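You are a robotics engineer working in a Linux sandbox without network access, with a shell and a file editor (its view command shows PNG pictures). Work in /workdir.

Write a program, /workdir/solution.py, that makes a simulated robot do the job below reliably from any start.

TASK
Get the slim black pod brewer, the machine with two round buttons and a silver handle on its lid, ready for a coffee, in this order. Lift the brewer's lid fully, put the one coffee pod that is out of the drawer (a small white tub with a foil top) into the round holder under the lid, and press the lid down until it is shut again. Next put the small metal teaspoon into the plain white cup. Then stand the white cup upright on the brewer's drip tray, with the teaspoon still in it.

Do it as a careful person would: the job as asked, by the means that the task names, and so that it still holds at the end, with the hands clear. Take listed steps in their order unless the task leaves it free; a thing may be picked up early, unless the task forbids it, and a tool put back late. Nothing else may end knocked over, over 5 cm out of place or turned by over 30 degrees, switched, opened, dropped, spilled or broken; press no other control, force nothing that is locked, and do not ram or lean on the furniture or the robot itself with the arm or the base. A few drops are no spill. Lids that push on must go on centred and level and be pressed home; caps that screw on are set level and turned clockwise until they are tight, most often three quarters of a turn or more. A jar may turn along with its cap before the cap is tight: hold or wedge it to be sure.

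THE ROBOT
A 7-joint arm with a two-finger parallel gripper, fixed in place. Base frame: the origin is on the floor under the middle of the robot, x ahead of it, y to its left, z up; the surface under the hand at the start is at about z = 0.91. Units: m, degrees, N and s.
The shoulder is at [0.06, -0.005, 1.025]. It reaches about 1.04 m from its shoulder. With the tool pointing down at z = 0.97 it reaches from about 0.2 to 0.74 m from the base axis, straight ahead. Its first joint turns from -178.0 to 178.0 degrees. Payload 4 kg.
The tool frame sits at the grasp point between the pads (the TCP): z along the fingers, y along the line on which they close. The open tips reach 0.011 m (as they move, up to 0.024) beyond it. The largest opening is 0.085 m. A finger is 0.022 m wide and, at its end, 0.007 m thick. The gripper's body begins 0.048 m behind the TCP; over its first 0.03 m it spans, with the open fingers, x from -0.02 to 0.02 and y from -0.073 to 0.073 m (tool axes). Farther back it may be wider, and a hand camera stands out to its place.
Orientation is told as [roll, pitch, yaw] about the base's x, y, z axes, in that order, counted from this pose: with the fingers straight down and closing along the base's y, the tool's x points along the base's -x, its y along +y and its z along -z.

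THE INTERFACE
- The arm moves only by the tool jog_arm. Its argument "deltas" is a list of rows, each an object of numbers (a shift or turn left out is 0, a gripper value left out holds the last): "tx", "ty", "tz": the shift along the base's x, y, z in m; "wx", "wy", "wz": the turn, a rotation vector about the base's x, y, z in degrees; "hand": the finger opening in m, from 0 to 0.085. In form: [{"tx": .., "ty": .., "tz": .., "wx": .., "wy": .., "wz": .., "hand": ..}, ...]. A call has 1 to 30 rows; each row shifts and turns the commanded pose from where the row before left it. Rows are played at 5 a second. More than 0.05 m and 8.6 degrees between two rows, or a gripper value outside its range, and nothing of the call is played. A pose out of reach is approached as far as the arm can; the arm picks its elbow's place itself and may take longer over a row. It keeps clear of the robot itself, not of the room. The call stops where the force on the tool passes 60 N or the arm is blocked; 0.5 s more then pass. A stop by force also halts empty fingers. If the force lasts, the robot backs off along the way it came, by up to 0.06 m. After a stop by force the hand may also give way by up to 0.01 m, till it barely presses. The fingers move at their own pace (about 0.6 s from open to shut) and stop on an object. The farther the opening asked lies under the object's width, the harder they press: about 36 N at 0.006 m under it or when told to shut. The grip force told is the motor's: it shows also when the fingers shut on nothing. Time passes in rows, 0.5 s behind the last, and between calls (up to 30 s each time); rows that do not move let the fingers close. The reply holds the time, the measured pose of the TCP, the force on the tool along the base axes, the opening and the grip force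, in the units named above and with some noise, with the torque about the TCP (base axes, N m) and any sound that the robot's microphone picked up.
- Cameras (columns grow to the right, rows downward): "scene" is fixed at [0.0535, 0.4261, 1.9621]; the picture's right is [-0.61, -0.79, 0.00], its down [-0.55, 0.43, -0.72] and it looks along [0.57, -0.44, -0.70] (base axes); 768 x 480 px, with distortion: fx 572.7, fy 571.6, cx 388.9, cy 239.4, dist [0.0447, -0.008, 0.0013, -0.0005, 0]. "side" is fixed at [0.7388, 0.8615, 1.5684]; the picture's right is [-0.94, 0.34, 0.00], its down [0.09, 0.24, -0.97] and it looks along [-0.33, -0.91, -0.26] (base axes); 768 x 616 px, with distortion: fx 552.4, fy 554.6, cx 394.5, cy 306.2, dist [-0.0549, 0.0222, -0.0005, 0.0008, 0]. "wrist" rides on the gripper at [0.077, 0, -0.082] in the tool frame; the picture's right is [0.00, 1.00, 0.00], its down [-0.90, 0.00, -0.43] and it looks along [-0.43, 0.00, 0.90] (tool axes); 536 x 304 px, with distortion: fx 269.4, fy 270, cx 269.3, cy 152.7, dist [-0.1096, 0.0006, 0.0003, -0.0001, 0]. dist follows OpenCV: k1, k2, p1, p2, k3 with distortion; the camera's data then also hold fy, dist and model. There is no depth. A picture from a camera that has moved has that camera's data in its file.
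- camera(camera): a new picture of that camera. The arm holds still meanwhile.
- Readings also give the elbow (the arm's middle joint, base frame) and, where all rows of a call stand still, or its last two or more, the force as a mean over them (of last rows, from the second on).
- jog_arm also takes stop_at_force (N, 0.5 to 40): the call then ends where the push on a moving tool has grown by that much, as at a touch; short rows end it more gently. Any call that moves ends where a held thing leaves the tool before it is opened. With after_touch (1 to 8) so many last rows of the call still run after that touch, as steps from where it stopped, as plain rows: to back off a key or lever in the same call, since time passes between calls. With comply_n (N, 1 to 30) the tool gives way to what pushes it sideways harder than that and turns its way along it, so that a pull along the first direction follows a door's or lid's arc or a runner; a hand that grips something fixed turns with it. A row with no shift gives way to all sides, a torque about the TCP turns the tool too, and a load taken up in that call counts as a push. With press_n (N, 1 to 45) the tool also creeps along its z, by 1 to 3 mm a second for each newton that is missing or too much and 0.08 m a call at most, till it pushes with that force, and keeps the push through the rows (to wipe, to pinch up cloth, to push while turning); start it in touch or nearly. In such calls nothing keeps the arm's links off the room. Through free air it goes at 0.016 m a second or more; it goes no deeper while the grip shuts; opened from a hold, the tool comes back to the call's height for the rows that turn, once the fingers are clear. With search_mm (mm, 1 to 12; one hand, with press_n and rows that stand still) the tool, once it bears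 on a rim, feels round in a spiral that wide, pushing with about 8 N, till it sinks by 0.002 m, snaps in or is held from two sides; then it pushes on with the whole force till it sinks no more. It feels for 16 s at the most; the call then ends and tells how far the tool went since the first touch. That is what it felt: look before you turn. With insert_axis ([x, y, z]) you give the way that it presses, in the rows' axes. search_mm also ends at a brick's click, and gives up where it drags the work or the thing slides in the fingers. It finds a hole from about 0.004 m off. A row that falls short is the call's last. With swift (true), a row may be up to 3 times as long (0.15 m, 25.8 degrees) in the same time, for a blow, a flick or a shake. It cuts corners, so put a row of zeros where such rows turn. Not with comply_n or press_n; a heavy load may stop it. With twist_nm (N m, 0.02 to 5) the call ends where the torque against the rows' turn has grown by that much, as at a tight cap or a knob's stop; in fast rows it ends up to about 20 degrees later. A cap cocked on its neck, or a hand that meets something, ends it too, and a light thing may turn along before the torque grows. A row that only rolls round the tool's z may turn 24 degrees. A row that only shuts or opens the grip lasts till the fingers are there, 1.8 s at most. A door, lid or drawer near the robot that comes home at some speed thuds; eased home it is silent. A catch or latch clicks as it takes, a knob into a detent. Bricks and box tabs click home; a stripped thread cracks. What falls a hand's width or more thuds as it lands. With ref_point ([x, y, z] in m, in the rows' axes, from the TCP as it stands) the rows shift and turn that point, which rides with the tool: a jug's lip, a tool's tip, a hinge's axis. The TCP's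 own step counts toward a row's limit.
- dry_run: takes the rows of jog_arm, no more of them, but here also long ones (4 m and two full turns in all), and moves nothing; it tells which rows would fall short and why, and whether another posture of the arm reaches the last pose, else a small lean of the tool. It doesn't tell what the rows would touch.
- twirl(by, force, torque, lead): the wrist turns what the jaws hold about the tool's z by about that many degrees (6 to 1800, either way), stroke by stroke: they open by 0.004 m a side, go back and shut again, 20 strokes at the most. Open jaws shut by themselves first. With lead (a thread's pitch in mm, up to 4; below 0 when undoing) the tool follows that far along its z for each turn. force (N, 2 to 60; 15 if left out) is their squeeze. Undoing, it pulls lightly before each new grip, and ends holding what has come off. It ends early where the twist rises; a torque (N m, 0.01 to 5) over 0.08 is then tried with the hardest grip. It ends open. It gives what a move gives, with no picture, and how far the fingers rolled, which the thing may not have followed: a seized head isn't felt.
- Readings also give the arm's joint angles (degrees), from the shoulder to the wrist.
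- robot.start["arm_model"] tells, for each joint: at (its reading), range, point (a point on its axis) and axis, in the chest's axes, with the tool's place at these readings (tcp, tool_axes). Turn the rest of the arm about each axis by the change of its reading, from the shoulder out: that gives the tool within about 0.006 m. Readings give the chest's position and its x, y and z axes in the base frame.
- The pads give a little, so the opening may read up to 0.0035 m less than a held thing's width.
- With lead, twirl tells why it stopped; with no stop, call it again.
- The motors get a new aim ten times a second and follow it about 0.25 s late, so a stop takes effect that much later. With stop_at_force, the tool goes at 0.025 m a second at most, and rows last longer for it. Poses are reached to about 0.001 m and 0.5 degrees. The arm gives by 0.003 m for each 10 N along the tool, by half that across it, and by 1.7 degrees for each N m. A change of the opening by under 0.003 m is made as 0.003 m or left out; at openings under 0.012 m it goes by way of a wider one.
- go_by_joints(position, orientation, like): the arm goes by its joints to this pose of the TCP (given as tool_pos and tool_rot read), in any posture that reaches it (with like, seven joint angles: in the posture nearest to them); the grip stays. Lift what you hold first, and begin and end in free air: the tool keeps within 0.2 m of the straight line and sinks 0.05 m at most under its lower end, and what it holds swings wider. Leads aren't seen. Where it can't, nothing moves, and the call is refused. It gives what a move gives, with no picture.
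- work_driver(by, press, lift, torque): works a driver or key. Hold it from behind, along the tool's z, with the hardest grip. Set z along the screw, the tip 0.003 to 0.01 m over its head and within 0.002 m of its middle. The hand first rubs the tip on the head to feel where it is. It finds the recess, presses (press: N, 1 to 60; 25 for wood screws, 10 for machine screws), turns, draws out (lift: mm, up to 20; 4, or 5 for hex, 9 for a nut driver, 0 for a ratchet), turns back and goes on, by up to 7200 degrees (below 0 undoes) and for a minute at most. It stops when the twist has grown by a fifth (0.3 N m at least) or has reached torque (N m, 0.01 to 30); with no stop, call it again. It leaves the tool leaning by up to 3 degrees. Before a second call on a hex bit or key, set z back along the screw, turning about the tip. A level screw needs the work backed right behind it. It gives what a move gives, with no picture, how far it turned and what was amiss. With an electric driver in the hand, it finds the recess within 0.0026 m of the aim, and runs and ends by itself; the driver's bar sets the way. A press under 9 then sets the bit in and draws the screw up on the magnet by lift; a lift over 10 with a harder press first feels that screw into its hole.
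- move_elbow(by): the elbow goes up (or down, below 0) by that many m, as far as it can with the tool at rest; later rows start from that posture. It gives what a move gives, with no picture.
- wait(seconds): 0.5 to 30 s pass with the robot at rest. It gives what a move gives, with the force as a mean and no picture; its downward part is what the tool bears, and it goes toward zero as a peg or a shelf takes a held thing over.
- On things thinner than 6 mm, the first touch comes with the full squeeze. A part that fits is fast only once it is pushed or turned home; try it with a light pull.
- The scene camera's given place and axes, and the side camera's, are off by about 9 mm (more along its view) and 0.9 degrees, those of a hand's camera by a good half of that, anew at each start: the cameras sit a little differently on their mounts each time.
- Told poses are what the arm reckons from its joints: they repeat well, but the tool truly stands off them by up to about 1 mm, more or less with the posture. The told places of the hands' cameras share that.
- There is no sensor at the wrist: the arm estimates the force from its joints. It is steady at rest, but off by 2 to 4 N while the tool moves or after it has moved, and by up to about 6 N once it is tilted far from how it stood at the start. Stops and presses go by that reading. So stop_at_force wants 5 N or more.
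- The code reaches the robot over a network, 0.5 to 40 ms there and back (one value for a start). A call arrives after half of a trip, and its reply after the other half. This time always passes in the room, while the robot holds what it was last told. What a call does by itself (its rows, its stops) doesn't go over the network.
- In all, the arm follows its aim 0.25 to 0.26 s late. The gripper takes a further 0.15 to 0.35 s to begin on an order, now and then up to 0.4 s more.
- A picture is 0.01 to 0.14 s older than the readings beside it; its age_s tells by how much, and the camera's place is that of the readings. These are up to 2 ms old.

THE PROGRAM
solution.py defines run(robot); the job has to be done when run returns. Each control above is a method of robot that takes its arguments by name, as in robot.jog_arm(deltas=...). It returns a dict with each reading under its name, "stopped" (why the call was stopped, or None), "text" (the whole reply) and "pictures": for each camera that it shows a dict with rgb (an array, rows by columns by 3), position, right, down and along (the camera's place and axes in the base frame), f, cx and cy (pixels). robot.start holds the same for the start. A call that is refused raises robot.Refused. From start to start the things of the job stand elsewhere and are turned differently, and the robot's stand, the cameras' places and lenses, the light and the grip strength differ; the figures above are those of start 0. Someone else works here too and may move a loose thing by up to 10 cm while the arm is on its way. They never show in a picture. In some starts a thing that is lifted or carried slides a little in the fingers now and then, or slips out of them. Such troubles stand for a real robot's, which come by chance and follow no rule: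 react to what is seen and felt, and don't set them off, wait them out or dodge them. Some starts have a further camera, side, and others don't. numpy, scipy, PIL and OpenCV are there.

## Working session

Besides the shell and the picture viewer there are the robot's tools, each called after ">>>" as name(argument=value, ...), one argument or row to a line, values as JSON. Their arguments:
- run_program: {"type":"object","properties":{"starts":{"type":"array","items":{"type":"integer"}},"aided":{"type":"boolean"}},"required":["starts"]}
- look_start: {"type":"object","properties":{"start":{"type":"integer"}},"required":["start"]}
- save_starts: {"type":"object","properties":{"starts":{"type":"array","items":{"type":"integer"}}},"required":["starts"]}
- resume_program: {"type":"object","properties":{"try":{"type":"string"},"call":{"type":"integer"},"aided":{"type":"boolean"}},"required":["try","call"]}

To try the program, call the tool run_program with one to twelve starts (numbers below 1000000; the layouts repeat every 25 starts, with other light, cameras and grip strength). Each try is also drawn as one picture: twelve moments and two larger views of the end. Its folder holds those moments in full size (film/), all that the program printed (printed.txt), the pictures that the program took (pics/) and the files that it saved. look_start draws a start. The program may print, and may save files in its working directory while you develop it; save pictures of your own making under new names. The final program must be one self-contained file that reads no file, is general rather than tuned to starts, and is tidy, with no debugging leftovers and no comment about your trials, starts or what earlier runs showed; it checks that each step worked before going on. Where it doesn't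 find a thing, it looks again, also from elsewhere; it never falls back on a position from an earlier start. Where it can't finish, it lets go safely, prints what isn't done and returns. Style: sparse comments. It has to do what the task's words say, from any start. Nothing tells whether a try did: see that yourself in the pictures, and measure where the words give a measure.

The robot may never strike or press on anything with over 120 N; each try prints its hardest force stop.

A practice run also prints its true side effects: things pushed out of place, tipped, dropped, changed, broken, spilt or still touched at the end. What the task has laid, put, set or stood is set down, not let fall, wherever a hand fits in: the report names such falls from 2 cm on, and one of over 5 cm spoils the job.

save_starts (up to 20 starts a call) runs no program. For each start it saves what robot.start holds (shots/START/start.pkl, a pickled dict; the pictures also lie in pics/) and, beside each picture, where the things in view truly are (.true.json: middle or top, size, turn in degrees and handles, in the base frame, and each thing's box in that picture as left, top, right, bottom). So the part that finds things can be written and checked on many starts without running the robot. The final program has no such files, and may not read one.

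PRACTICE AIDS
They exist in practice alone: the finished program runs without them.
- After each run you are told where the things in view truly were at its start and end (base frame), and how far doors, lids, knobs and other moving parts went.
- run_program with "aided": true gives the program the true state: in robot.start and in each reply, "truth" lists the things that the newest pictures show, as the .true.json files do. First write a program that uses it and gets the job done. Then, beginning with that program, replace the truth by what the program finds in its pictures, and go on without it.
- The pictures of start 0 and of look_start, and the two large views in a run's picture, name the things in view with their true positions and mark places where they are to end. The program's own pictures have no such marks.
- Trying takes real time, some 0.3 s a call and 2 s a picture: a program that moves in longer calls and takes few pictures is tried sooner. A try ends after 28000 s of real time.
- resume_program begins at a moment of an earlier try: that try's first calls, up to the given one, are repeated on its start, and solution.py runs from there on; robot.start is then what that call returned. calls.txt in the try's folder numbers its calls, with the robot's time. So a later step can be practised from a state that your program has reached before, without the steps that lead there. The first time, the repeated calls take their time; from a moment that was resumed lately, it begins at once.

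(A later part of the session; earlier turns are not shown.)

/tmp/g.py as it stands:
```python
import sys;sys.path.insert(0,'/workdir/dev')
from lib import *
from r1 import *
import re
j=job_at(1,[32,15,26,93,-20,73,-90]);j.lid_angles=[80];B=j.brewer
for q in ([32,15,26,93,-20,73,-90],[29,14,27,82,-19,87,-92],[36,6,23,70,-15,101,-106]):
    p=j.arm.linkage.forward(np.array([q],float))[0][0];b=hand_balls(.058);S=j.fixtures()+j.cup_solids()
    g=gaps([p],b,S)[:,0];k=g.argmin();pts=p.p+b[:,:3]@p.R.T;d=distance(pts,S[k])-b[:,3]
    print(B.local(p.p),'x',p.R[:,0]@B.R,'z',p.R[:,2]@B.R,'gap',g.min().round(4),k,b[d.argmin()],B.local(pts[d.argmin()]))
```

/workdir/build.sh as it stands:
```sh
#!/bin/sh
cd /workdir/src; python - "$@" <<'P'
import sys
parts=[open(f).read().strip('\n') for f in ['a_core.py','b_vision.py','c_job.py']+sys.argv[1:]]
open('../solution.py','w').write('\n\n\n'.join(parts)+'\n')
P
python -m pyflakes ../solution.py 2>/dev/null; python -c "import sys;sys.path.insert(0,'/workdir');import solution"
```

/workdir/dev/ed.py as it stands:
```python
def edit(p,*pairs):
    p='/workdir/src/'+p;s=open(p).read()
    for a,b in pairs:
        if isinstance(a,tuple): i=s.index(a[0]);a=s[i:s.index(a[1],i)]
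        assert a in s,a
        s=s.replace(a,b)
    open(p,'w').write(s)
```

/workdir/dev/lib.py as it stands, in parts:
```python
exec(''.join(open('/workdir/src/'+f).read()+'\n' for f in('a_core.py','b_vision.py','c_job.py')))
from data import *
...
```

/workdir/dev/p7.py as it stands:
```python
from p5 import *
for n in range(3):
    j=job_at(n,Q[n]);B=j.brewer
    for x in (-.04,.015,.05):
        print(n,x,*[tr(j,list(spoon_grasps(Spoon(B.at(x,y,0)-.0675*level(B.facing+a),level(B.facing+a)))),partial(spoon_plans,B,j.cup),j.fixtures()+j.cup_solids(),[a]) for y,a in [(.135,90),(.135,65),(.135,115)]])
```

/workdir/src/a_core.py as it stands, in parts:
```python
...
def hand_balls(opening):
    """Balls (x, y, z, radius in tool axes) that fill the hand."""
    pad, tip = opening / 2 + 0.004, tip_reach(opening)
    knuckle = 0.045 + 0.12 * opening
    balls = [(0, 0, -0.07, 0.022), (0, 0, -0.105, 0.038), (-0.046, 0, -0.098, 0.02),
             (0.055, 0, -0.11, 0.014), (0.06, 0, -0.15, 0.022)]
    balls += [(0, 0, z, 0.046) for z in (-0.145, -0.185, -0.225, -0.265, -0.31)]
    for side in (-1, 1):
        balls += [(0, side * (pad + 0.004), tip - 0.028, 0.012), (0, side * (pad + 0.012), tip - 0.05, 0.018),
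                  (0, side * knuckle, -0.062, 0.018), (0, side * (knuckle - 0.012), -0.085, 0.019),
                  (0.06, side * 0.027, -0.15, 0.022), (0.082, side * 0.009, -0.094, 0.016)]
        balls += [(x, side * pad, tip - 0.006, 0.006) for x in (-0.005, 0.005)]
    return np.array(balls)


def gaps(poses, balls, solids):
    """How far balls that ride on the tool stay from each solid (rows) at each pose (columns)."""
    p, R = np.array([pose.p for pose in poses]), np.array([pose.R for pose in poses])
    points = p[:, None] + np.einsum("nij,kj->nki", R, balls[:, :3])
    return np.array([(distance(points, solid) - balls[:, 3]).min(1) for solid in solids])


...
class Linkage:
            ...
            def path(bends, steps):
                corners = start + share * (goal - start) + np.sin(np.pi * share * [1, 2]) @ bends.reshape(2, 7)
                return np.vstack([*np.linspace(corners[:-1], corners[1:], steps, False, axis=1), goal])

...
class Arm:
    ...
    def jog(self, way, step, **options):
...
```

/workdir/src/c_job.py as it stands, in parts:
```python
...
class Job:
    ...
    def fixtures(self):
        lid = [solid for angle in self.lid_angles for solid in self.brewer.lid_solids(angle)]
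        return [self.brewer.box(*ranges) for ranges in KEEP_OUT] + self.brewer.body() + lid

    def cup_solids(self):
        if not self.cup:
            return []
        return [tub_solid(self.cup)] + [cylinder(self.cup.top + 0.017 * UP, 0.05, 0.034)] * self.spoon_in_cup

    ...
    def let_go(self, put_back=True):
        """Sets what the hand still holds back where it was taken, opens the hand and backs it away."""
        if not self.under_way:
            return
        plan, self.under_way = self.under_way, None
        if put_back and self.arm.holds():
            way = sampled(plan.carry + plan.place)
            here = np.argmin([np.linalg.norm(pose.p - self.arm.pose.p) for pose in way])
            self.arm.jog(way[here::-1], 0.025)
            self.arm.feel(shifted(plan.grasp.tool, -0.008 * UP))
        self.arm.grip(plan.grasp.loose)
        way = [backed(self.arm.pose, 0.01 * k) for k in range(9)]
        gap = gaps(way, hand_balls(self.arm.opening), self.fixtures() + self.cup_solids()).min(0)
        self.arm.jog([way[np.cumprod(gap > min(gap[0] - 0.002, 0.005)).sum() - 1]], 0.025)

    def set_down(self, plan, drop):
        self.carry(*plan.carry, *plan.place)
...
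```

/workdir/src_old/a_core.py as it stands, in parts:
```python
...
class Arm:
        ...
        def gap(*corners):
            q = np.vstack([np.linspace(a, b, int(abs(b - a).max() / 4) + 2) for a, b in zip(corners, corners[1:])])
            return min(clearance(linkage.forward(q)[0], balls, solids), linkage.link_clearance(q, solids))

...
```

```bash
cd /workdir; cat > /tmp/e1.py <<'P'
import sys; sys.path.insert(0,'/workdir/dev')
from ed import edit
edit('c_job.py',
("""        gap = gaps(way, hand_balls(self.arm.opening), self.fixtures() + self.cup_solids()).min(0)
        self.arm.jog([way[np.cumprod(gap > min(gap[0] - 0.002, 0.005)).sum() - 1]], 0.025)
""","""        gap = gaps(way, hand_balls(self.arm.opening), self.fixtures() + self.cup_solids())
        free = np.cumprod((gap > np.minimum(gap[:, :1] - 0.003, 0.007)).all(0))
        self.arm.jog([way[free.sum() - 1]], 0.025)
"""))
edit('a_core.py',("""(0, side * (knuckle - 0.012), -0.085, 0.019),
""","""(0, side * (knuckle - 0.012), -0.085, 0.019),
                  (0, side * (0.0555 + 0.08 * opening), -0.063 - 0.28 * opening, 0.012),
"""))
P
python /tmp/e1.py; cd dev; python /tmp/g.py | cut -c90-; P='[(.177,0),(.11,0),(.06,0.01),(.17,.04)]'; (python p6.py 1 pod "$P" > /tmp/a.txt &  (python p5.py pod 1; python p7.py; python p5.py cup 2) > /tmp/b.txt; wait); cat /tmp/a.txt /tmp/b.txt; ./lg.sh 024_start1877 024_start1926 024_start1950| sed 's/ | pod_is_in | lid_is_up | lid_is_up True//g; s/lift_lid | .*lid_is_up True | plan/plan/; s/stopped in row//g' | cut -c1-800
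```

```text
9 21 [ 0.082  0.009 -0.094  0.016] [0.1058 0.1247 0.1088]
5 16 [ 0.     -0.0601 -0.0792  0.012 ] [0.0995 0.0323 0.1765]
 15 [ 0.    -0.052 -0.062  0.018] [0.1794 0.0528 0.2754]
layout 1
                           0              45              90             135             180             225             270             315            down
0.177  0.000    0/50   UP 10|  45/65   UP  8|  65/65   UP  2| 135/90   UP  7|   0/65 -135 11|-135/90   UP  7| -65/80   UP  2| -45/80   UP  7|   0/20 -135 10|
0.110  0.000    0/35   UP  9|  20/50   UP 10|   0/50e  35  8| -20/50 -135 10|   0/50 -135 10|  45/50 -135  6|   0/50e -35  8| -20/35   UP  9|   0/35 -135 11|
0.060  0.010    0/35   UP  9| -20/35e  35  4|   0/35e  35  4| -20/35 -135  8|   0/35 -135  9| -20/35e -35  4|   0/35e -35  4| -20/35   UP  8|   0/35 -135  8|
0.170  0.040    0/35   UP  9| -45/65e  35  2|   0/65e  35  6| 160/90   UP  6| 155/90   UP 10| -20/65e -35 10|   0/50e  -0  7| -45/65   UP  2|   0/20 -135 10|
55.45785212516785
layout 1
            -0.035       -0.015        0.000        0.015        0.035        0.080        0.120
0.026   13/11 n  2    5/11 n  2   -3/11 n  2   -3/11 n  2  -12/11 n  2     ---          ---     
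0.030   13/11 n  2    5/11 n  3   -3/11 n  3   -3/11 n  3  -12/11 n  2     ---          ---     
0.050    5/11 n  7    5/11   10    5/11   11   -3/11   11  -12/11    8     ---          ---     
0.090    5/11   12    5/11   12    5/11   12   -3/11   12  -12/11    3     ---                  
0.115    5/11   12    5/11   12    5/11   12   -3/11   12  -12/11    5     ---                  
0.165    5/11   12    5/11   12    5/11   12    5/11   12    5/11   12                          
0.190    5/11   12    5/11   12    5/11   12    5/11   12    5/11   12  -25/11    9             
44.46492409706116
0 -0.04   0/62 d13  8   0/71 d21  7 -20/62 d13  8
0 0.015   0/62 d13  8   0/71 d21  7   0/71 d21  7
0 0.05  20/62 d13  3   0/71 d21  5      ---     
1 -0.04 -20/71 d21  7   0/71 d21  7 -40/71 d21  7
1 0.015   0/71 d21  7   0/71 d21  7   0/71 d21  7
1 0.05  20/62 d13  3  20/71 d21  6      ---     
2 -0.04   0/62 d13  8   0/71 d21  7 -20/62 d13  8
2 0.015   0/71 d21  7   0/71 d21  7   0/71 d21  7
2 0.05  20/62 d13  3   0/71 d21  5      ---     
layout 2
             0.000        0.040        0.070        0.098        0.115        0.135        0.160
0.045                                           5/14   30    5/14   30    5/14   30   -3/14   30
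0.088                                           5/14   30    5/14   30   -3/14   30   -3/14   30
0.120                                           5/14   32    5/14   32    5/14   32   -3/14   32
0.150                                           5/14   46    5/14   46    5/14   46   -3/14   46
0.190    5/14   59    5/14   59    5/14   59    5/14   59    5/14   59    5/14   59   -3/14   59
18.18834090232849
== 024_start1877
plan(0.23 az 0 pitch 20) | *{pod: [ 0.278 0.025 -0.065] -89 90} | load_pod | stand_up | plan(3.95 az 0 pitch 50) | *{pod: [ 0.174 -0.002 0.022] 70 180} | stand_up | plan(4.10 az 0 pitch 20) |  !! stand_up Failed('the pod is no longer where it was seen') |  !! load_pod Failed('the pod is no longer where it was seen') | pod_is_in False | load_pod | stand_up | plan(4.10 az 0 pitch 20) | *{pod: [ 0.168 -0. 0.02 ] -45 90, lid: 79.9} | stand_up | plan(3.36 az 48 pitch 65) | *{pod: [ 0.175 -0. 0.02 ] -45 90} | stand_up | plan(0.44 az -135 pitch 90) | plan(0.32 az 5 pitch 11) | *{pod: [ 0.066 -0.001 0.224] -40 0, lid: 79.8} | pod_is_in True | *{}
== 024_start1926
plan(0.40 az 6 pitch 11) | STOP:  thud | *{pod: [0.09 0.001 0.036] -107 90} | load_pod | stand_up | plan(3.73 az -19 pitch 35) | plan(3.73 az -20 pitch 35) | plan(3.71 az -15 pitch 35) | *{pod: [0.186 0.009 0.02 ] -45 90, lid: 79.9, cup: [0.089 0.099 0.048] -1 0} | stand_up | plan(0.44 az -133 pitch 90) | plan(0.32 az 6 pitch 11) | *{pod: [0.064 0.001 0.224] -42 0} | pod_is_in True | *{}
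== 024_start1950
plan(0.40 az 5 pitch 11) | STOP:  thud | STOP:  thud, thud | *{pod: [ 0.847 0.246 -0.975] -82 90} | load_pod | *{pod: [ 0.858 0.303 -0.985] 76 90} |  !! load_pod Failed('the pod is not in sight') | pod_is_in False | load_pod |  !! load_pod Failed('the pod is not in sight') | pod_is_in False | load_pod |  !! load_pod Failed('the pod is not in sight') | pod_is_in False | load_pod |  !! load_pod Failed('the pod is not in sight') | pod_is_in False | load_pod |  !! load_pod Failed('the pod is not in sight') | pod_is_in False | load_pod |  !! load_pod Failed('the pod is not in sight') | pod_is_in False | load_pod |  !! load_pod Failed('the pod is not in sight') | pod_is_in False | load_pod |  !! load_pod Failed('the pod is not in sight') | pod_is_in False | *{}
```

```bash
cd /workdir; grep -A5 'choose plan(4.10' runs/024_start1877/log.txt | grep -E 'spot_tub|!!' | cut -c1-100; ./build.sh d_log.py e_hook.py
```

```text
  = spot_tub 0.228 cup([-0.01   0.103  0.049] [0. 0. 1.])
  = spot_tub 0.721 pod([ 0.172 -0.002  0.023] [ 0.  0. -1.])
```

>>> run_program(
  starts=[1776,1500,1526,1577,1627,1201],
  aided=true,
)

```text
start 1776: the program ran to its end; ended at 148 s after 83 calls; force stops 0; side effects: none; picture: runs/025_start1776/film.png
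truly, at the start (base frame, m): brewer lid middle [0.571, 0.1, 1.272], turned to 0.0 degrees (shut 0.0, open 80.0); dark roast pod middle [0.544, 0.127, 1.043], turned 135.0 degrees; teaspoon middle [0.502, -0.021, 1.007], turned 135.0 degrees; coffee cup middle [0.41, 0.071, 1.053], turned 135.0 degrees; brewer's drip tray top [0.56, 0.112, 1.022], turned 135.0 degrees; pod brewer middle [0.608, 0.064, 1.131], turned -135.0 degrees; dishwasher tablet middle [0.397, -0.225, 0.922], turned 135.0 degrees; pod stand middle [0.536, 0.048, 0.962], turned -135.0 degrees; dishwasher tablet middle [0.44, -0.267, 0.922], turned 135.0 degrees; tablet tray middle [0.403, -0.262, 0.922], turned 135.0 degrees; brewer tank middle [0.663, 0.008, 1.25], turned -135.0 degrees; dishwasher tablet middle [0.366, -0.256, 0.922], turned 135.0 degrees; dishwasher tablet middle [0.409, -0.298, 0.922], turned 135.0 degrees; large cup button middle [0.543, 0.098, 1.286], slid to -0.0 (shut 0.0, open 0.002); pod drawer middle [0.493, 0.09, 0.939], slid to 0.0 (shut 0.0, open 0.25); coffee pod box middle [0.727, -0.122, 1.332], turned -135.0 degrees
truly, at the end (base frame, m): brewer lid middle [0.593, 0.079, 1.342], turned to 79.9 degrees (shut 0.0, open 80.0); dark roast pod middle [0.563, 0.108, 1.229], turned 126.0 degrees; teaspoon middle [0.502, -0.021, 1.007], turned 135.0 degrees; coffee cup middle [0.41, 0.071, 1.053], turned 135.0 degrees; brewer's drip tray top [0.56, 0.112, 1.022], turned 135.0 degrees; large cup button middle [0.585, 0.056, 1.362], slid to -0.0 (shut 0.0, open 0.002); small cup button middle [0.616, 0.087, 1.362], slid to -0.0 (shut 0.0, open 0.002); brewer tank middle [0.663, 0.009, 1.25], turned -135.0 degrees; ice button middle [0.702, 0.267, 1.18], slid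 to -0.0 (shut 0.0, open 0.002); ice maker lid middle [0.776, 0.193, 1.241], turned to -0.0 degrees (shut 0.0, open 85.0); pod brewer middle [0.608, 0.064, 1.131], turned -135.0 degrees; garlic jar middle [0.593, 0.083, 1.677], turned -150.0 degrees; chili paste jar middle [0.513, 0.004, 1.675], turned -150.0 degrees; oregano jar middle [0.549, 0.047, 1.693], turned -150.0 degrees; salt canister middle [0.651, 0.127, 1.694], turned -150.0 degrees; garlic paste jar middle [0.471, -0.038, 1.68], turned -150.0 degrees
truly, parts that move: brewer lid turns from 0 (shut) to 80 (open) degrees: 0 at the start, 0 to 80 on the way, 79.9 at the end; large cup button slides from 0 (shut) to 2 (open) mm: -0 at the start, -0 to -0 on the way, -0 at the end; pod drawer slides from 0 (shut) to 250 (open) mm: 0 at the start, 0 to 0 on the way, 0 at the end; small cup button slides from 0 (shut) to 2 (open) mm: -0 at the start, -0 to -0 on the way, -0 at the end; ice button slides from 0 (shut) to 2 (open) mm: -0 at the start, -0 to -0 on the way, -0 at the end; ice maker lid turns from 0 (shut) to 85 (open) degrees: -0 at the start, -0 to -0 on the way, -0 at the end
--- set up 71
[True]

start 1500: the program ran to its end; ended at 202 s after 129 calls; force stops 0; side effects: none; picture: runs/025_start1500/film.png
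truly, at the start (base frame, m): brewer lid middle [0.642, 0.171, 1.272], turned to 0.0 degrees (shut 0.0, open 80.0); dark roast pod middle [0.615, 0.198, 1.043], turned 135.0 degrees; teaspoon middle [0.573, 0.049, 1.007], turned 135.0 degrees; coffee cup middle [0.481, 0.141, 1.053], turned 135.0 degrees; brewer's drip tray top [0.631, 0.182, 1.022], turned 135.0 degrees; dishwasher tablet middle [0.468, -0.154, 0.922], turned 135.0 degrees; dishwasher tablet middle [0.511, -0.197, 0.922], turned 135.0 degrees; dishwasher tablet middle [0.437, -0.185, 0.922], turned 135.0 degrees; tablet tray middle [0.474, -0.191, 0.922], turned 135.0 degrees; dishwasher tablet middle [0.479, -0.228, 0.922], turned 135.0 degrees; pod stand middle [0.606, 0.118, 0.962], turned -135.0 degrees; pod brewer middle [0.679, 0.134, 1.131], turned -135.0 degrees; decaf pod middle [0.468, 0.157, 0.95], turned -145.0 degrees; blue tumbler middle [0.339, -0.339, 0.992], turned 135.0 degrees; brewer tank middle [0.734, 0.079, 1.25], turned -135.0 degrees; pod drawer middle [0.564, 0.161, 0.939], slid to 0.0 (shut 0.0, open 0.25)
truly, at the end (base frame, m): brewer lid middle [0.642, 0.171, 1.272], turned to -0.0 degrees (shut 0.0, open 80.0); dark roast pod middle [0.633, 0.179, 1.229], turned 128.0 degrees; brewer top [0.633, 0.18, 1.207], turned -135.0 degrees; teaspoon middle [0.632, 0.196, 1.087], turned 178.0 degrees; coffee cup middle [0.633, 0.18, 1.069], turned 134.0 degrees; brewer's drip tray top [0.631, 0.182, 1.022], turned 135.0 degrees; hazelnut pod middle [0.518, 0.206, 0.95], turned 175.0 degrees; decaf pod middle [0.468, 0.157, 0.95], turned -145.0 degrees; large cup button middle [0.614, 0.168, 1.286], slid to -0.0 (shut 0.0, open 0.002); small cup button middle [0.645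, 0.199, 1.286], slid to -0.0 (shut 0.0, open 0.002); pod drawer middle [0.564, 0.161, 0.939], slid to 0.0 (shut 0.0, open 0.25); white cloth middle [0.502, 0.423, 0.921], its own corners [[0.477, 0.528, 0.921], [0.477, 0.527, 0.923], [0.586, 0.363, 0.923], [0.589, 0.364, 0.921]], 58% lying open; pod stand middle [0.606, 0.118, 0.962], turned -135.0 degrees; pod brewer middle [0.679, 0.134, 1.131], turned -135.0 degrees; ice button middle [0.773, 0.337, 1.18], slid to -0.0 (shut 0.0, open 0.002); sealed water jug middle [0.684, 0.49, 1.047], turned -135.0 degrees
truly, parts that move: brewer lid turns from 0 (shut) to 80 (open) degrees: 0 at the start, 0 to 80 on the way, -0 at the end; pod drawer slides from 0 (shut) to 250 (open) mm: 0 at the start, 0 to 0 on the way, 0 at the end; large cup button slides from 0 (shut) to 2 (open) mm: -0 at the start, -0 to -0 on the way, -0 at the end; small cup button slides from 0 (shut) to 2 (open) mm: -0 at the start, -0 to -0 on the way, -0 at the end; ice button slides from 0 (shut) to 2 (open) mm: -0 at the start, -0 to -0 on the way, -0 at the end; ice maker lid turns from 0 (shut) to 85 (open) degrees: -0 at the start, -0 to -0 on the way, -0 at the end
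--- set up 60
[True, True, True, True, True]

start 1526: the program ran to its end; ended at 269 s after 161 calls; force stops 0; side effects: none; picture: runs/025_start1526/film.png
truly, at the start (base frame, m): brewer lid middle [0.571, 0.1, 1.272], turned to 0.0 degrees (shut 0.0, open 80.0); dark roast pod middle [0.544, 0.127, 1.043], turned 135.0 degrees; teaspoon middle [0.502, -0.021, 1.007], turned 135.0 degrees; coffee cup middle [0.41, 0.071, 1.053], turned 135.0 degrees; brewer's drip tray top [0.56, 0.112, 1.022], turned 135.0 degrees; pod brewer middle [0.608, 0.064, 1.131], turned -135.0 degrees; dishwasher tablet middle [0.397, -0.225, 0.922], turned 135.0 degrees; pod stand middle [0.536, 0.048, 0.962], turned -135.0 degrees; dishwasher tablet middle [0.44, -0.267, 0.922], turned 135.0 degrees; tablet tray middle [0.403, -0.262, 0.922], turned 135.0 degrees; brewer tank middle [0.663, 0.008, 1.25], turned -135.0 degrees; dishwasher tablet middle [0.366, -0.256, 0.922], turned 135.0 degrees; dishwasher tablet middle [0.409, -0.298, 0.922], turned 135.0 degrees; large cup button middle [0.543, 0.098, 1.286], slid to -0.0 (shut 0.0, open 0.002); pod drawer middle [0.493, 0.09, 0.939], slid to 0.0 (shut 0.0, open 0.25); coffee pod box middle [0.727, -0.122, 1.332], turned -135.0 degrees
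truly, at the end (base frame, m): brewer lid middle [0.572, 0.101, 1.272], turned to -0.0 degrees (shut 0.0, open 80.0); dark roast pod middle [0.563, 0.111, 1.229], turned 140.0 degrees; brewer top [0.562, 0.11, 1.207], turned -135.0 degrees; teaspoon middle [0.558, 0.13, 1.089], turned -169.0 degrees; coffee cup middle [0.563, 0.109, 1.069], turned 165.0 degrees; brewer's drip tray top [0.56, 0.112, 1.022], turned 135.0 degrees; large cup button middle [0.543, 0.098, 1.286], slid to -0.0 (shut 0.0, open 0.002); small cup button middle [0.575, 0.129, 1.286], slid to -0.0 (shut 0.0, open 0.002); pod drawer middle [0.493, 0.09, 0.939], slid to 0.0 (shut 0.0, open 0.25); pod stand middle [0.536, 0.048, 0.962], turned -135.0 degrees; pod brewer middle [0.608, 0.064, 1.131], turned -135.0 degrees; ice button middle [0.702, 0.267, 1.18], slid to -0.0 (shut 0.0, open 0.002); sealed water jug middle [0.613, 0.419, 1.047], turned -135.0 degrees; brewer tank middle [0.663, 0.009, 1.25], turned -135.0 degrees; ice maker middle [0.778, 0.191, 1.072], turned -135.0 degrees; ice maker lid middle [0.776, 0.193, 1.241], turned to -0.0 degrees (shut 0.0, open 85.0)
truly, parts that move: brewer lid turns from 0 (shut) to 80 (open) degrees: 0 at the start, 0 to 80 on the way, -0 at the end; large cup button slides from 0 (shut) to 2 (open) mm: -0 at the start, -0 to -0 on the way, -0 at the end; pod drawer slides from 0 (shut) to 250 (open) mm: 0 at the start, 0 to 0 on the way, 0 at the end; small cup button slides from 0 (shut) to 2 (open) mm: -0 at the start, -0 to -0 on the way, -0 at the end; ice button slides from 0 (shut) to 2 (open) mm: -0 at the start, -0 to -0 on the way, -0 at the end; ice maker lid turns from 0 (shut) to 85 (open) degrees: -0 at the start, -0 to -0 on the way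, -0 at the end
--- set up 61
[True, True, True, True, True]

start 1577: the program ran to its end; ended at 273 s after 162 calls; force stops 0; side effects: none; picture: runs/025_start1577/film.png
truly, at the start (base frame, m): brewer lid middle [0.483, 0.425, 1.272], turned to 0.0 degrees (shut 0.0, open 80.0); dark roast pod middle [0.445, 0.425, 1.043], turned -180.0 degrees; teaspoon middle [0.52, 0.29, 1.007], turned -180.0 degrees; coffee cup middle [0.39, 0.29, 1.053], turned 180.0 degrees; brewer's drip tray top [0.467, 0.425, 1.022], turned 180.0 degrees; dishwasher tablet middle [0.59, 0.072, 0.922], turned -180.0 degrees; dishwasher tablet middle [0.59, 0.028, 0.922], turned -180.0 degrees; tablet tray middle [0.62, 0.05, 0.922], turned -180.0 degrees; dishwasher tablet middle [0.65, 0.072, 0.922], turned -180.0 degrees; dishwasher tablet middle [0.65, 0.028, 0.922], turned -180.0 degrees; blue tumbler middle [0.629, -0.15, 0.992], turned 180.0 degrees; pod stand middle [0.495, 0.363, 0.962], turned -90.0 degrees; pod drawer middle [0.435, 0.362, 0.939], slid to 0.0 (shut 0.0, open 0.25); pod brewer middle [0.535, 0.425, 1.131], turned -90.0 degrees; large cup button middle [0.465, 0.403, 1.286], slid to -0.0 (shut 0.0, open 0.002); brewer tank middle [0.613, 0.425, 1.25], turned -90.0 degrees
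truly, at the end (base frame, m): brewer lid middle [0.483, 0.426, 1.272], turned to -0.0 degrees (shut 0.0, open 80.0); dark roast pod middle [0.47, 0.427, 1.229], turned 178.0 degrees; brewer top [0.47, 0.426, 1.207], turned -90.0 degrees; teaspoon middle [0.463, 0.438, 1.084], turned 32.0 degrees; coffee cup middle [0.471, 0.426, 1.069], turned -12.0 degrees; brewer's drip tray top [0.467, 0.426, 1.022], turned 180.0 degrees; large cup button middle [0.465, 0.404, 1.286], slid to -0.0 (shut 0.0, open 0.002); small cup button middle [0.465, 0.448, 1.286], slid to -0.0 (shut 0.0, open 0.002); pod drawer middle [0.435, 0.362, 0.939], slid to 0.0 (shut 0.0, open 0.25); white cloth middle [0.205, 0.504, 0.921], its own corners [[0.114, 0.56, 0.921], [0.115, 0.559, 0.923], [0.308, 0.522, 0.923], [0.309, 0.523, 0.921]], 58% lying open; pod stand middle [0.495, 0.362, 0.962], turned -90.0 degrees; pod brewer middle [0.535, 0.425, 1.131], turned -90.0 degrees; ice button middle [0.458, 0.635, 1.18], slid to -0.0 (shut 0.0, open 0.002); sealed water jug middle [0.287, 0.68, 1.047], turned -90.0 degrees; brewer tank middle [0.613, 0.425, 1.25], turned -90.0 degrees; ice maker middle [0.565, 0.635, 1.072], turned -90.0 degrees
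truly, parts that move: brewer lid turns from 0 (shut) to 80 (open) degrees: 0 at the start, 0 to 80 on the way, -0 at the end; pod drawer slides from 0 (shut) to 250 (open) mm: 0 at the start, 0 to 0 on the way, 0 at the end; large cup button slides from 0 (shut) to 2 (open) mm: -0 at the start, -0 to -0 on the way, -0 at the end; small cup button slides from 0 (shut) to 2 (open) mm: -0 at the start, -0 to -0 on the way, -0 at the end; ice button slides from 0 (shut) to 2 (open) mm: -0 at the start, -0 to -0 on the way, -0 at the end; ice maker lid turns from 0 (shut) to 85 (open) degrees: -0 at the start, -0 to -0 on the way, -0 at the end
--- set up 63
set cup: the cup had fallen over
[True]

start 1627: the program ran to its end; ended at 211 s after 130 calls; force stops 0; side effects: none; picture: runs/025_start1627/film.png
truly, at the start (base frame, m): brewer lid middle [0.483, 0.425, 1.272], turned to 0.0 degrees (shut 0.0, open 80.0); dark roast pod middle [0.445, 0.425, 1.043], turned -180.0 degrees; teaspoon middle [0.52, 0.29, 1.007], turned -180.0 degrees; coffee cup middle [0.39, 0.29, 1.053], turned 180.0 degrees; brewer's drip tray top [0.467, 0.425, 1.022], turned 180.0 degrees; dishwasher tablet middle [0.59, 0.072, 0.922], turned -180.0 degrees; dishwasher tablet middle [0.59, 0.028, 0.922], turned -180.0 degrees; tablet tray middle [0.62, 0.05, 0.922], turned -180.0 degrees; dishwasher tablet middle [0.65, 0.072, 0.922], turned -180.0 degrees; dishwasher tablet middle [0.65, 0.028, 0.922], turned -180.0 degrees; blue tumbler middle [0.629, -0.15, 0.992], turned 180.0 degrees; pod stand middle [0.495, 0.363, 0.962], turned -90.0 degrees; pod drawer middle [0.435, 0.362, 0.939], slid to 0.0 (shut 0.0, open 0.25); pod brewer middle [0.535,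 0.425, 1.131], turned -90.0 degrees; large cup button middle [0.465, 0.403, 1.286], slid to -0.0 (shut 0.0, open 0.002); brewer tank middle [0.613, 0.425, 1.25], turned -90.0 degrees
truly, at the end (base frame, m): brewer lid middle [0.483, 0.426, 1.272], turned to -0.0 degrees (shut 0.0, open 80.0); dark roast pod middle [0.47, 0.427, 1.229], turned 180.0 degrees; brewer top [0.47, 0.426, 1.207], turned -90.0 degrees; teaspoon middle [0.474, 0.44, 1.086], turned 170.0 degrees; coffee cup middle [0.47, 0.426, 1.069], turned -179.0 degrees; brewer's drip tray top [0.467, 0.426, 1.022], turned 180.0 degrees; large cup button middle [0.465, 0.404, 1.286], slid to -0.0 (shut 0.0, open 0.002); small cup button middle [0.465, 0.448, 1.286], slid to -0.0 (shut 0.0, open 0.002); pod drawer middle [0.435, 0.362, 0.939], slid to 0.0 (shut 0.0, open 0.25); white cloth middle [0.205, 0.504, 0.921], its own corners [[0.114, 0.56, 0.921], [0.115, 0.559, 0.923], [0.308, 0.522, 0.923], [0.309, 0.523, 0.921]], 58% lying open; pod stand middle [0.495, 0.362, 0.962], turned -90.0 degrees; pod brewer middle [0.535, 0.426, 1.131], turned -90.0 degrees; ice button middle [0.458, 0.635, 1.18], slid to -0.0 (shut 0.0, open 0.002); sealed water jug middle [0.287, 0.68, 1.047], turned -90.0 degrees; brewer tank middle [0.613, 0.425, 1.25], turned -90.0 degrees; ice maker middle [0.565, 0.635, 1.072], turned -90.0 degrees
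truly, parts that move: brewer lid turns from 0 (shut) to 80 (open) degrees: 0 at the start, 0 to 80 on the way, -0 at the end; pod drawer slides from 0 (shut) to 250 (open) mm: 0 at the start, 0 to 0 on the way, 0 at the end; large cup button slides from 0 (shut) to 2 (open) mm: -0 at the start, -0 to -0 on the way, -0 at the end; small cup button slides from 0 (shut) to 2 (open) mm: -0 at the start, -0 to -0 on the way, -0 at the end; ice button slides from 0 (shut) to 2 (open) mm: -0 at the start, -0 to -0 on the way, -0 at the end; ice maker lid turns from 0 (shut) to 85 (open) degrees: -0 at the start, -0 to -0 on the way, -0 at the end
--- set up 65
[True]

start 1201: the program ran to its end; ended at 438 s after 247 calls; force stops 0; side effects: none; picture: runs/025_start1201/film.png
truly, at the start (base frame, m): brewer lid middle [0.571, 0.1, 1.272], turned to 0.0 degrees (shut 0.0, open 80.0); dark roast pod middle [0.544, 0.127, 1.043], turned 135.0 degrees; teaspoon middle [0.502, -0.021, 1.007], turned 135.0 degrees; coffee cup middle [0.41, 0.071, 1.053], turned 135.0 degrees; brewer's drip tray top [0.56, 0.112, 1.022], turned 135.0 degrees; pod brewer middle [0.608, 0.064, 1.131], turned -135.0 degrees; dishwasher tablet middle [0.397, -0.225, 0.922], turned 135.0 degrees; pod stand middle [0.536, 0.048, 0.962], turned -135.0 degrees; dishwasher tablet middle [0.44, -0.267, 0.922], turned 135.0 degrees; tablet tray middle [0.403, -0.262, 0.922], turned 135.0 degrees; brewer tank middle [0.663, 0.008, 1.25], turned -135.0 degrees; dishwasher tablet middle [0.366, -0.256, 0.922], turned 135.0 degrees; dishwasher tablet middle [0.409, -0.298, 0.922], turned 135.0 degrees; large cup button middle [0.543, 0.098, 1.286], slid to -0.0 (shut 0.0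, open 0.002); pod drawer middle [0.493, 0.09, 0.939], slid to 0.0 (shut 0.0, open 0.25); decaf pod middle [0.397, 0.086, 0.95], turned -145.0 degrees
truly, at the end (base frame, m): brewer lid middle [0.571, 0.1, 1.272], turned to -0.0 degrees (shut 0.0, open 80.0); dark roast pod middle [0.544, 0.127, 1.043], turned 135.0 degrees; teaspoon middle [0.341, 0.218, 0.922], turned 135.0 degrees; coffee cup middle [0.41, 0.071, 1.053], turned 135.0 degrees; brewer's drip tray top [0.56, 0.112, 1.022], turned 135.0 degrees; large cup button middle [0.543, 0.098, 1.286], slid to -0.0 (shut 0.0, open 0.002); small cup button middle [0.574, 0.129, 1.286], slid to -0.0 (shut 0.0, open 0.002); decaf pod middle [0.397, 0.086, 0.95], turned -145.0 degrees; hazelnut pod middle [0.447, 0.136, 0.95], turned 175.0 degrees; pod brewer middle [0.608, 0.064, 1.131], turned -135.0 degrees; pod drawer middle [0.493, 0.09, 0.939], slid to 0.0 (shut 0.0, open 0.25); pod stand middle [0.536, 0.048, 0.962], turned -135.0 degrees; brewer tank middle [0.663, 0.008, 1.25], turned -135.0 degrees; ice button middle [0.702, 0.267, 1.18], slid to -0.0 (shut 0.0, open 0.002); white cloth middle [0.431, 0.353, 0.921], its own corners [[0.406, 0.457, 0.921], [0.406, 0.456, 0.923], [0.516, 0.292, 0.923], [0.518, 0.293, 0.921]], 58% lying open; ice maker lid middle [0.776, 0.193, 1.241], turned to -0.0 degrees (shut 0.0, open 85.0)
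truly, parts that move: brewer lid turns from 0 (shut) to 80 (open) degrees: 0 at the start, 0 to 0 on the way, -0 at the end; large cup button slides from 0 (shut) to 2 (open) mm: -0 at the start, -0 to -0 on the way, -0 at the end; pod drawer slides from 0 (shut) to 250 (open) mm: 0 at the start, 0 to 0 on the way, 0 at the end; small cup button slides from 0 (shut) to 2 (open) mm: -0 at the start, -0 to -0 on the way, -0 at the end; ice button slides from 0 (shut) to 2 (open) mm: -0 at the start, -0 to -0 on the way, -0 at the end; ice maker lid turns from 0 (shut) to 85 (open) degrees: -0 at the start, -0 to -0 on the way, -0 at the end; dishwasher door turns from 0 (shut) to 88 (open) degrees: 0 at the start, 0 to 0 on the way, 0 at the end
--- set up 48
put spoon: the teaspoon is not in sight
put spoon: the teaspoon is not in sight
put spoon: the teaspoon is not in sight
put spoon: the teaspoon is not in sight
put spoon: the teaspoon is not in sight
put spoon: the teaspoon is not in sight
put spoon: the teaspoon is not in sight
put spoon: the teaspoon is not in sight
[False]
```

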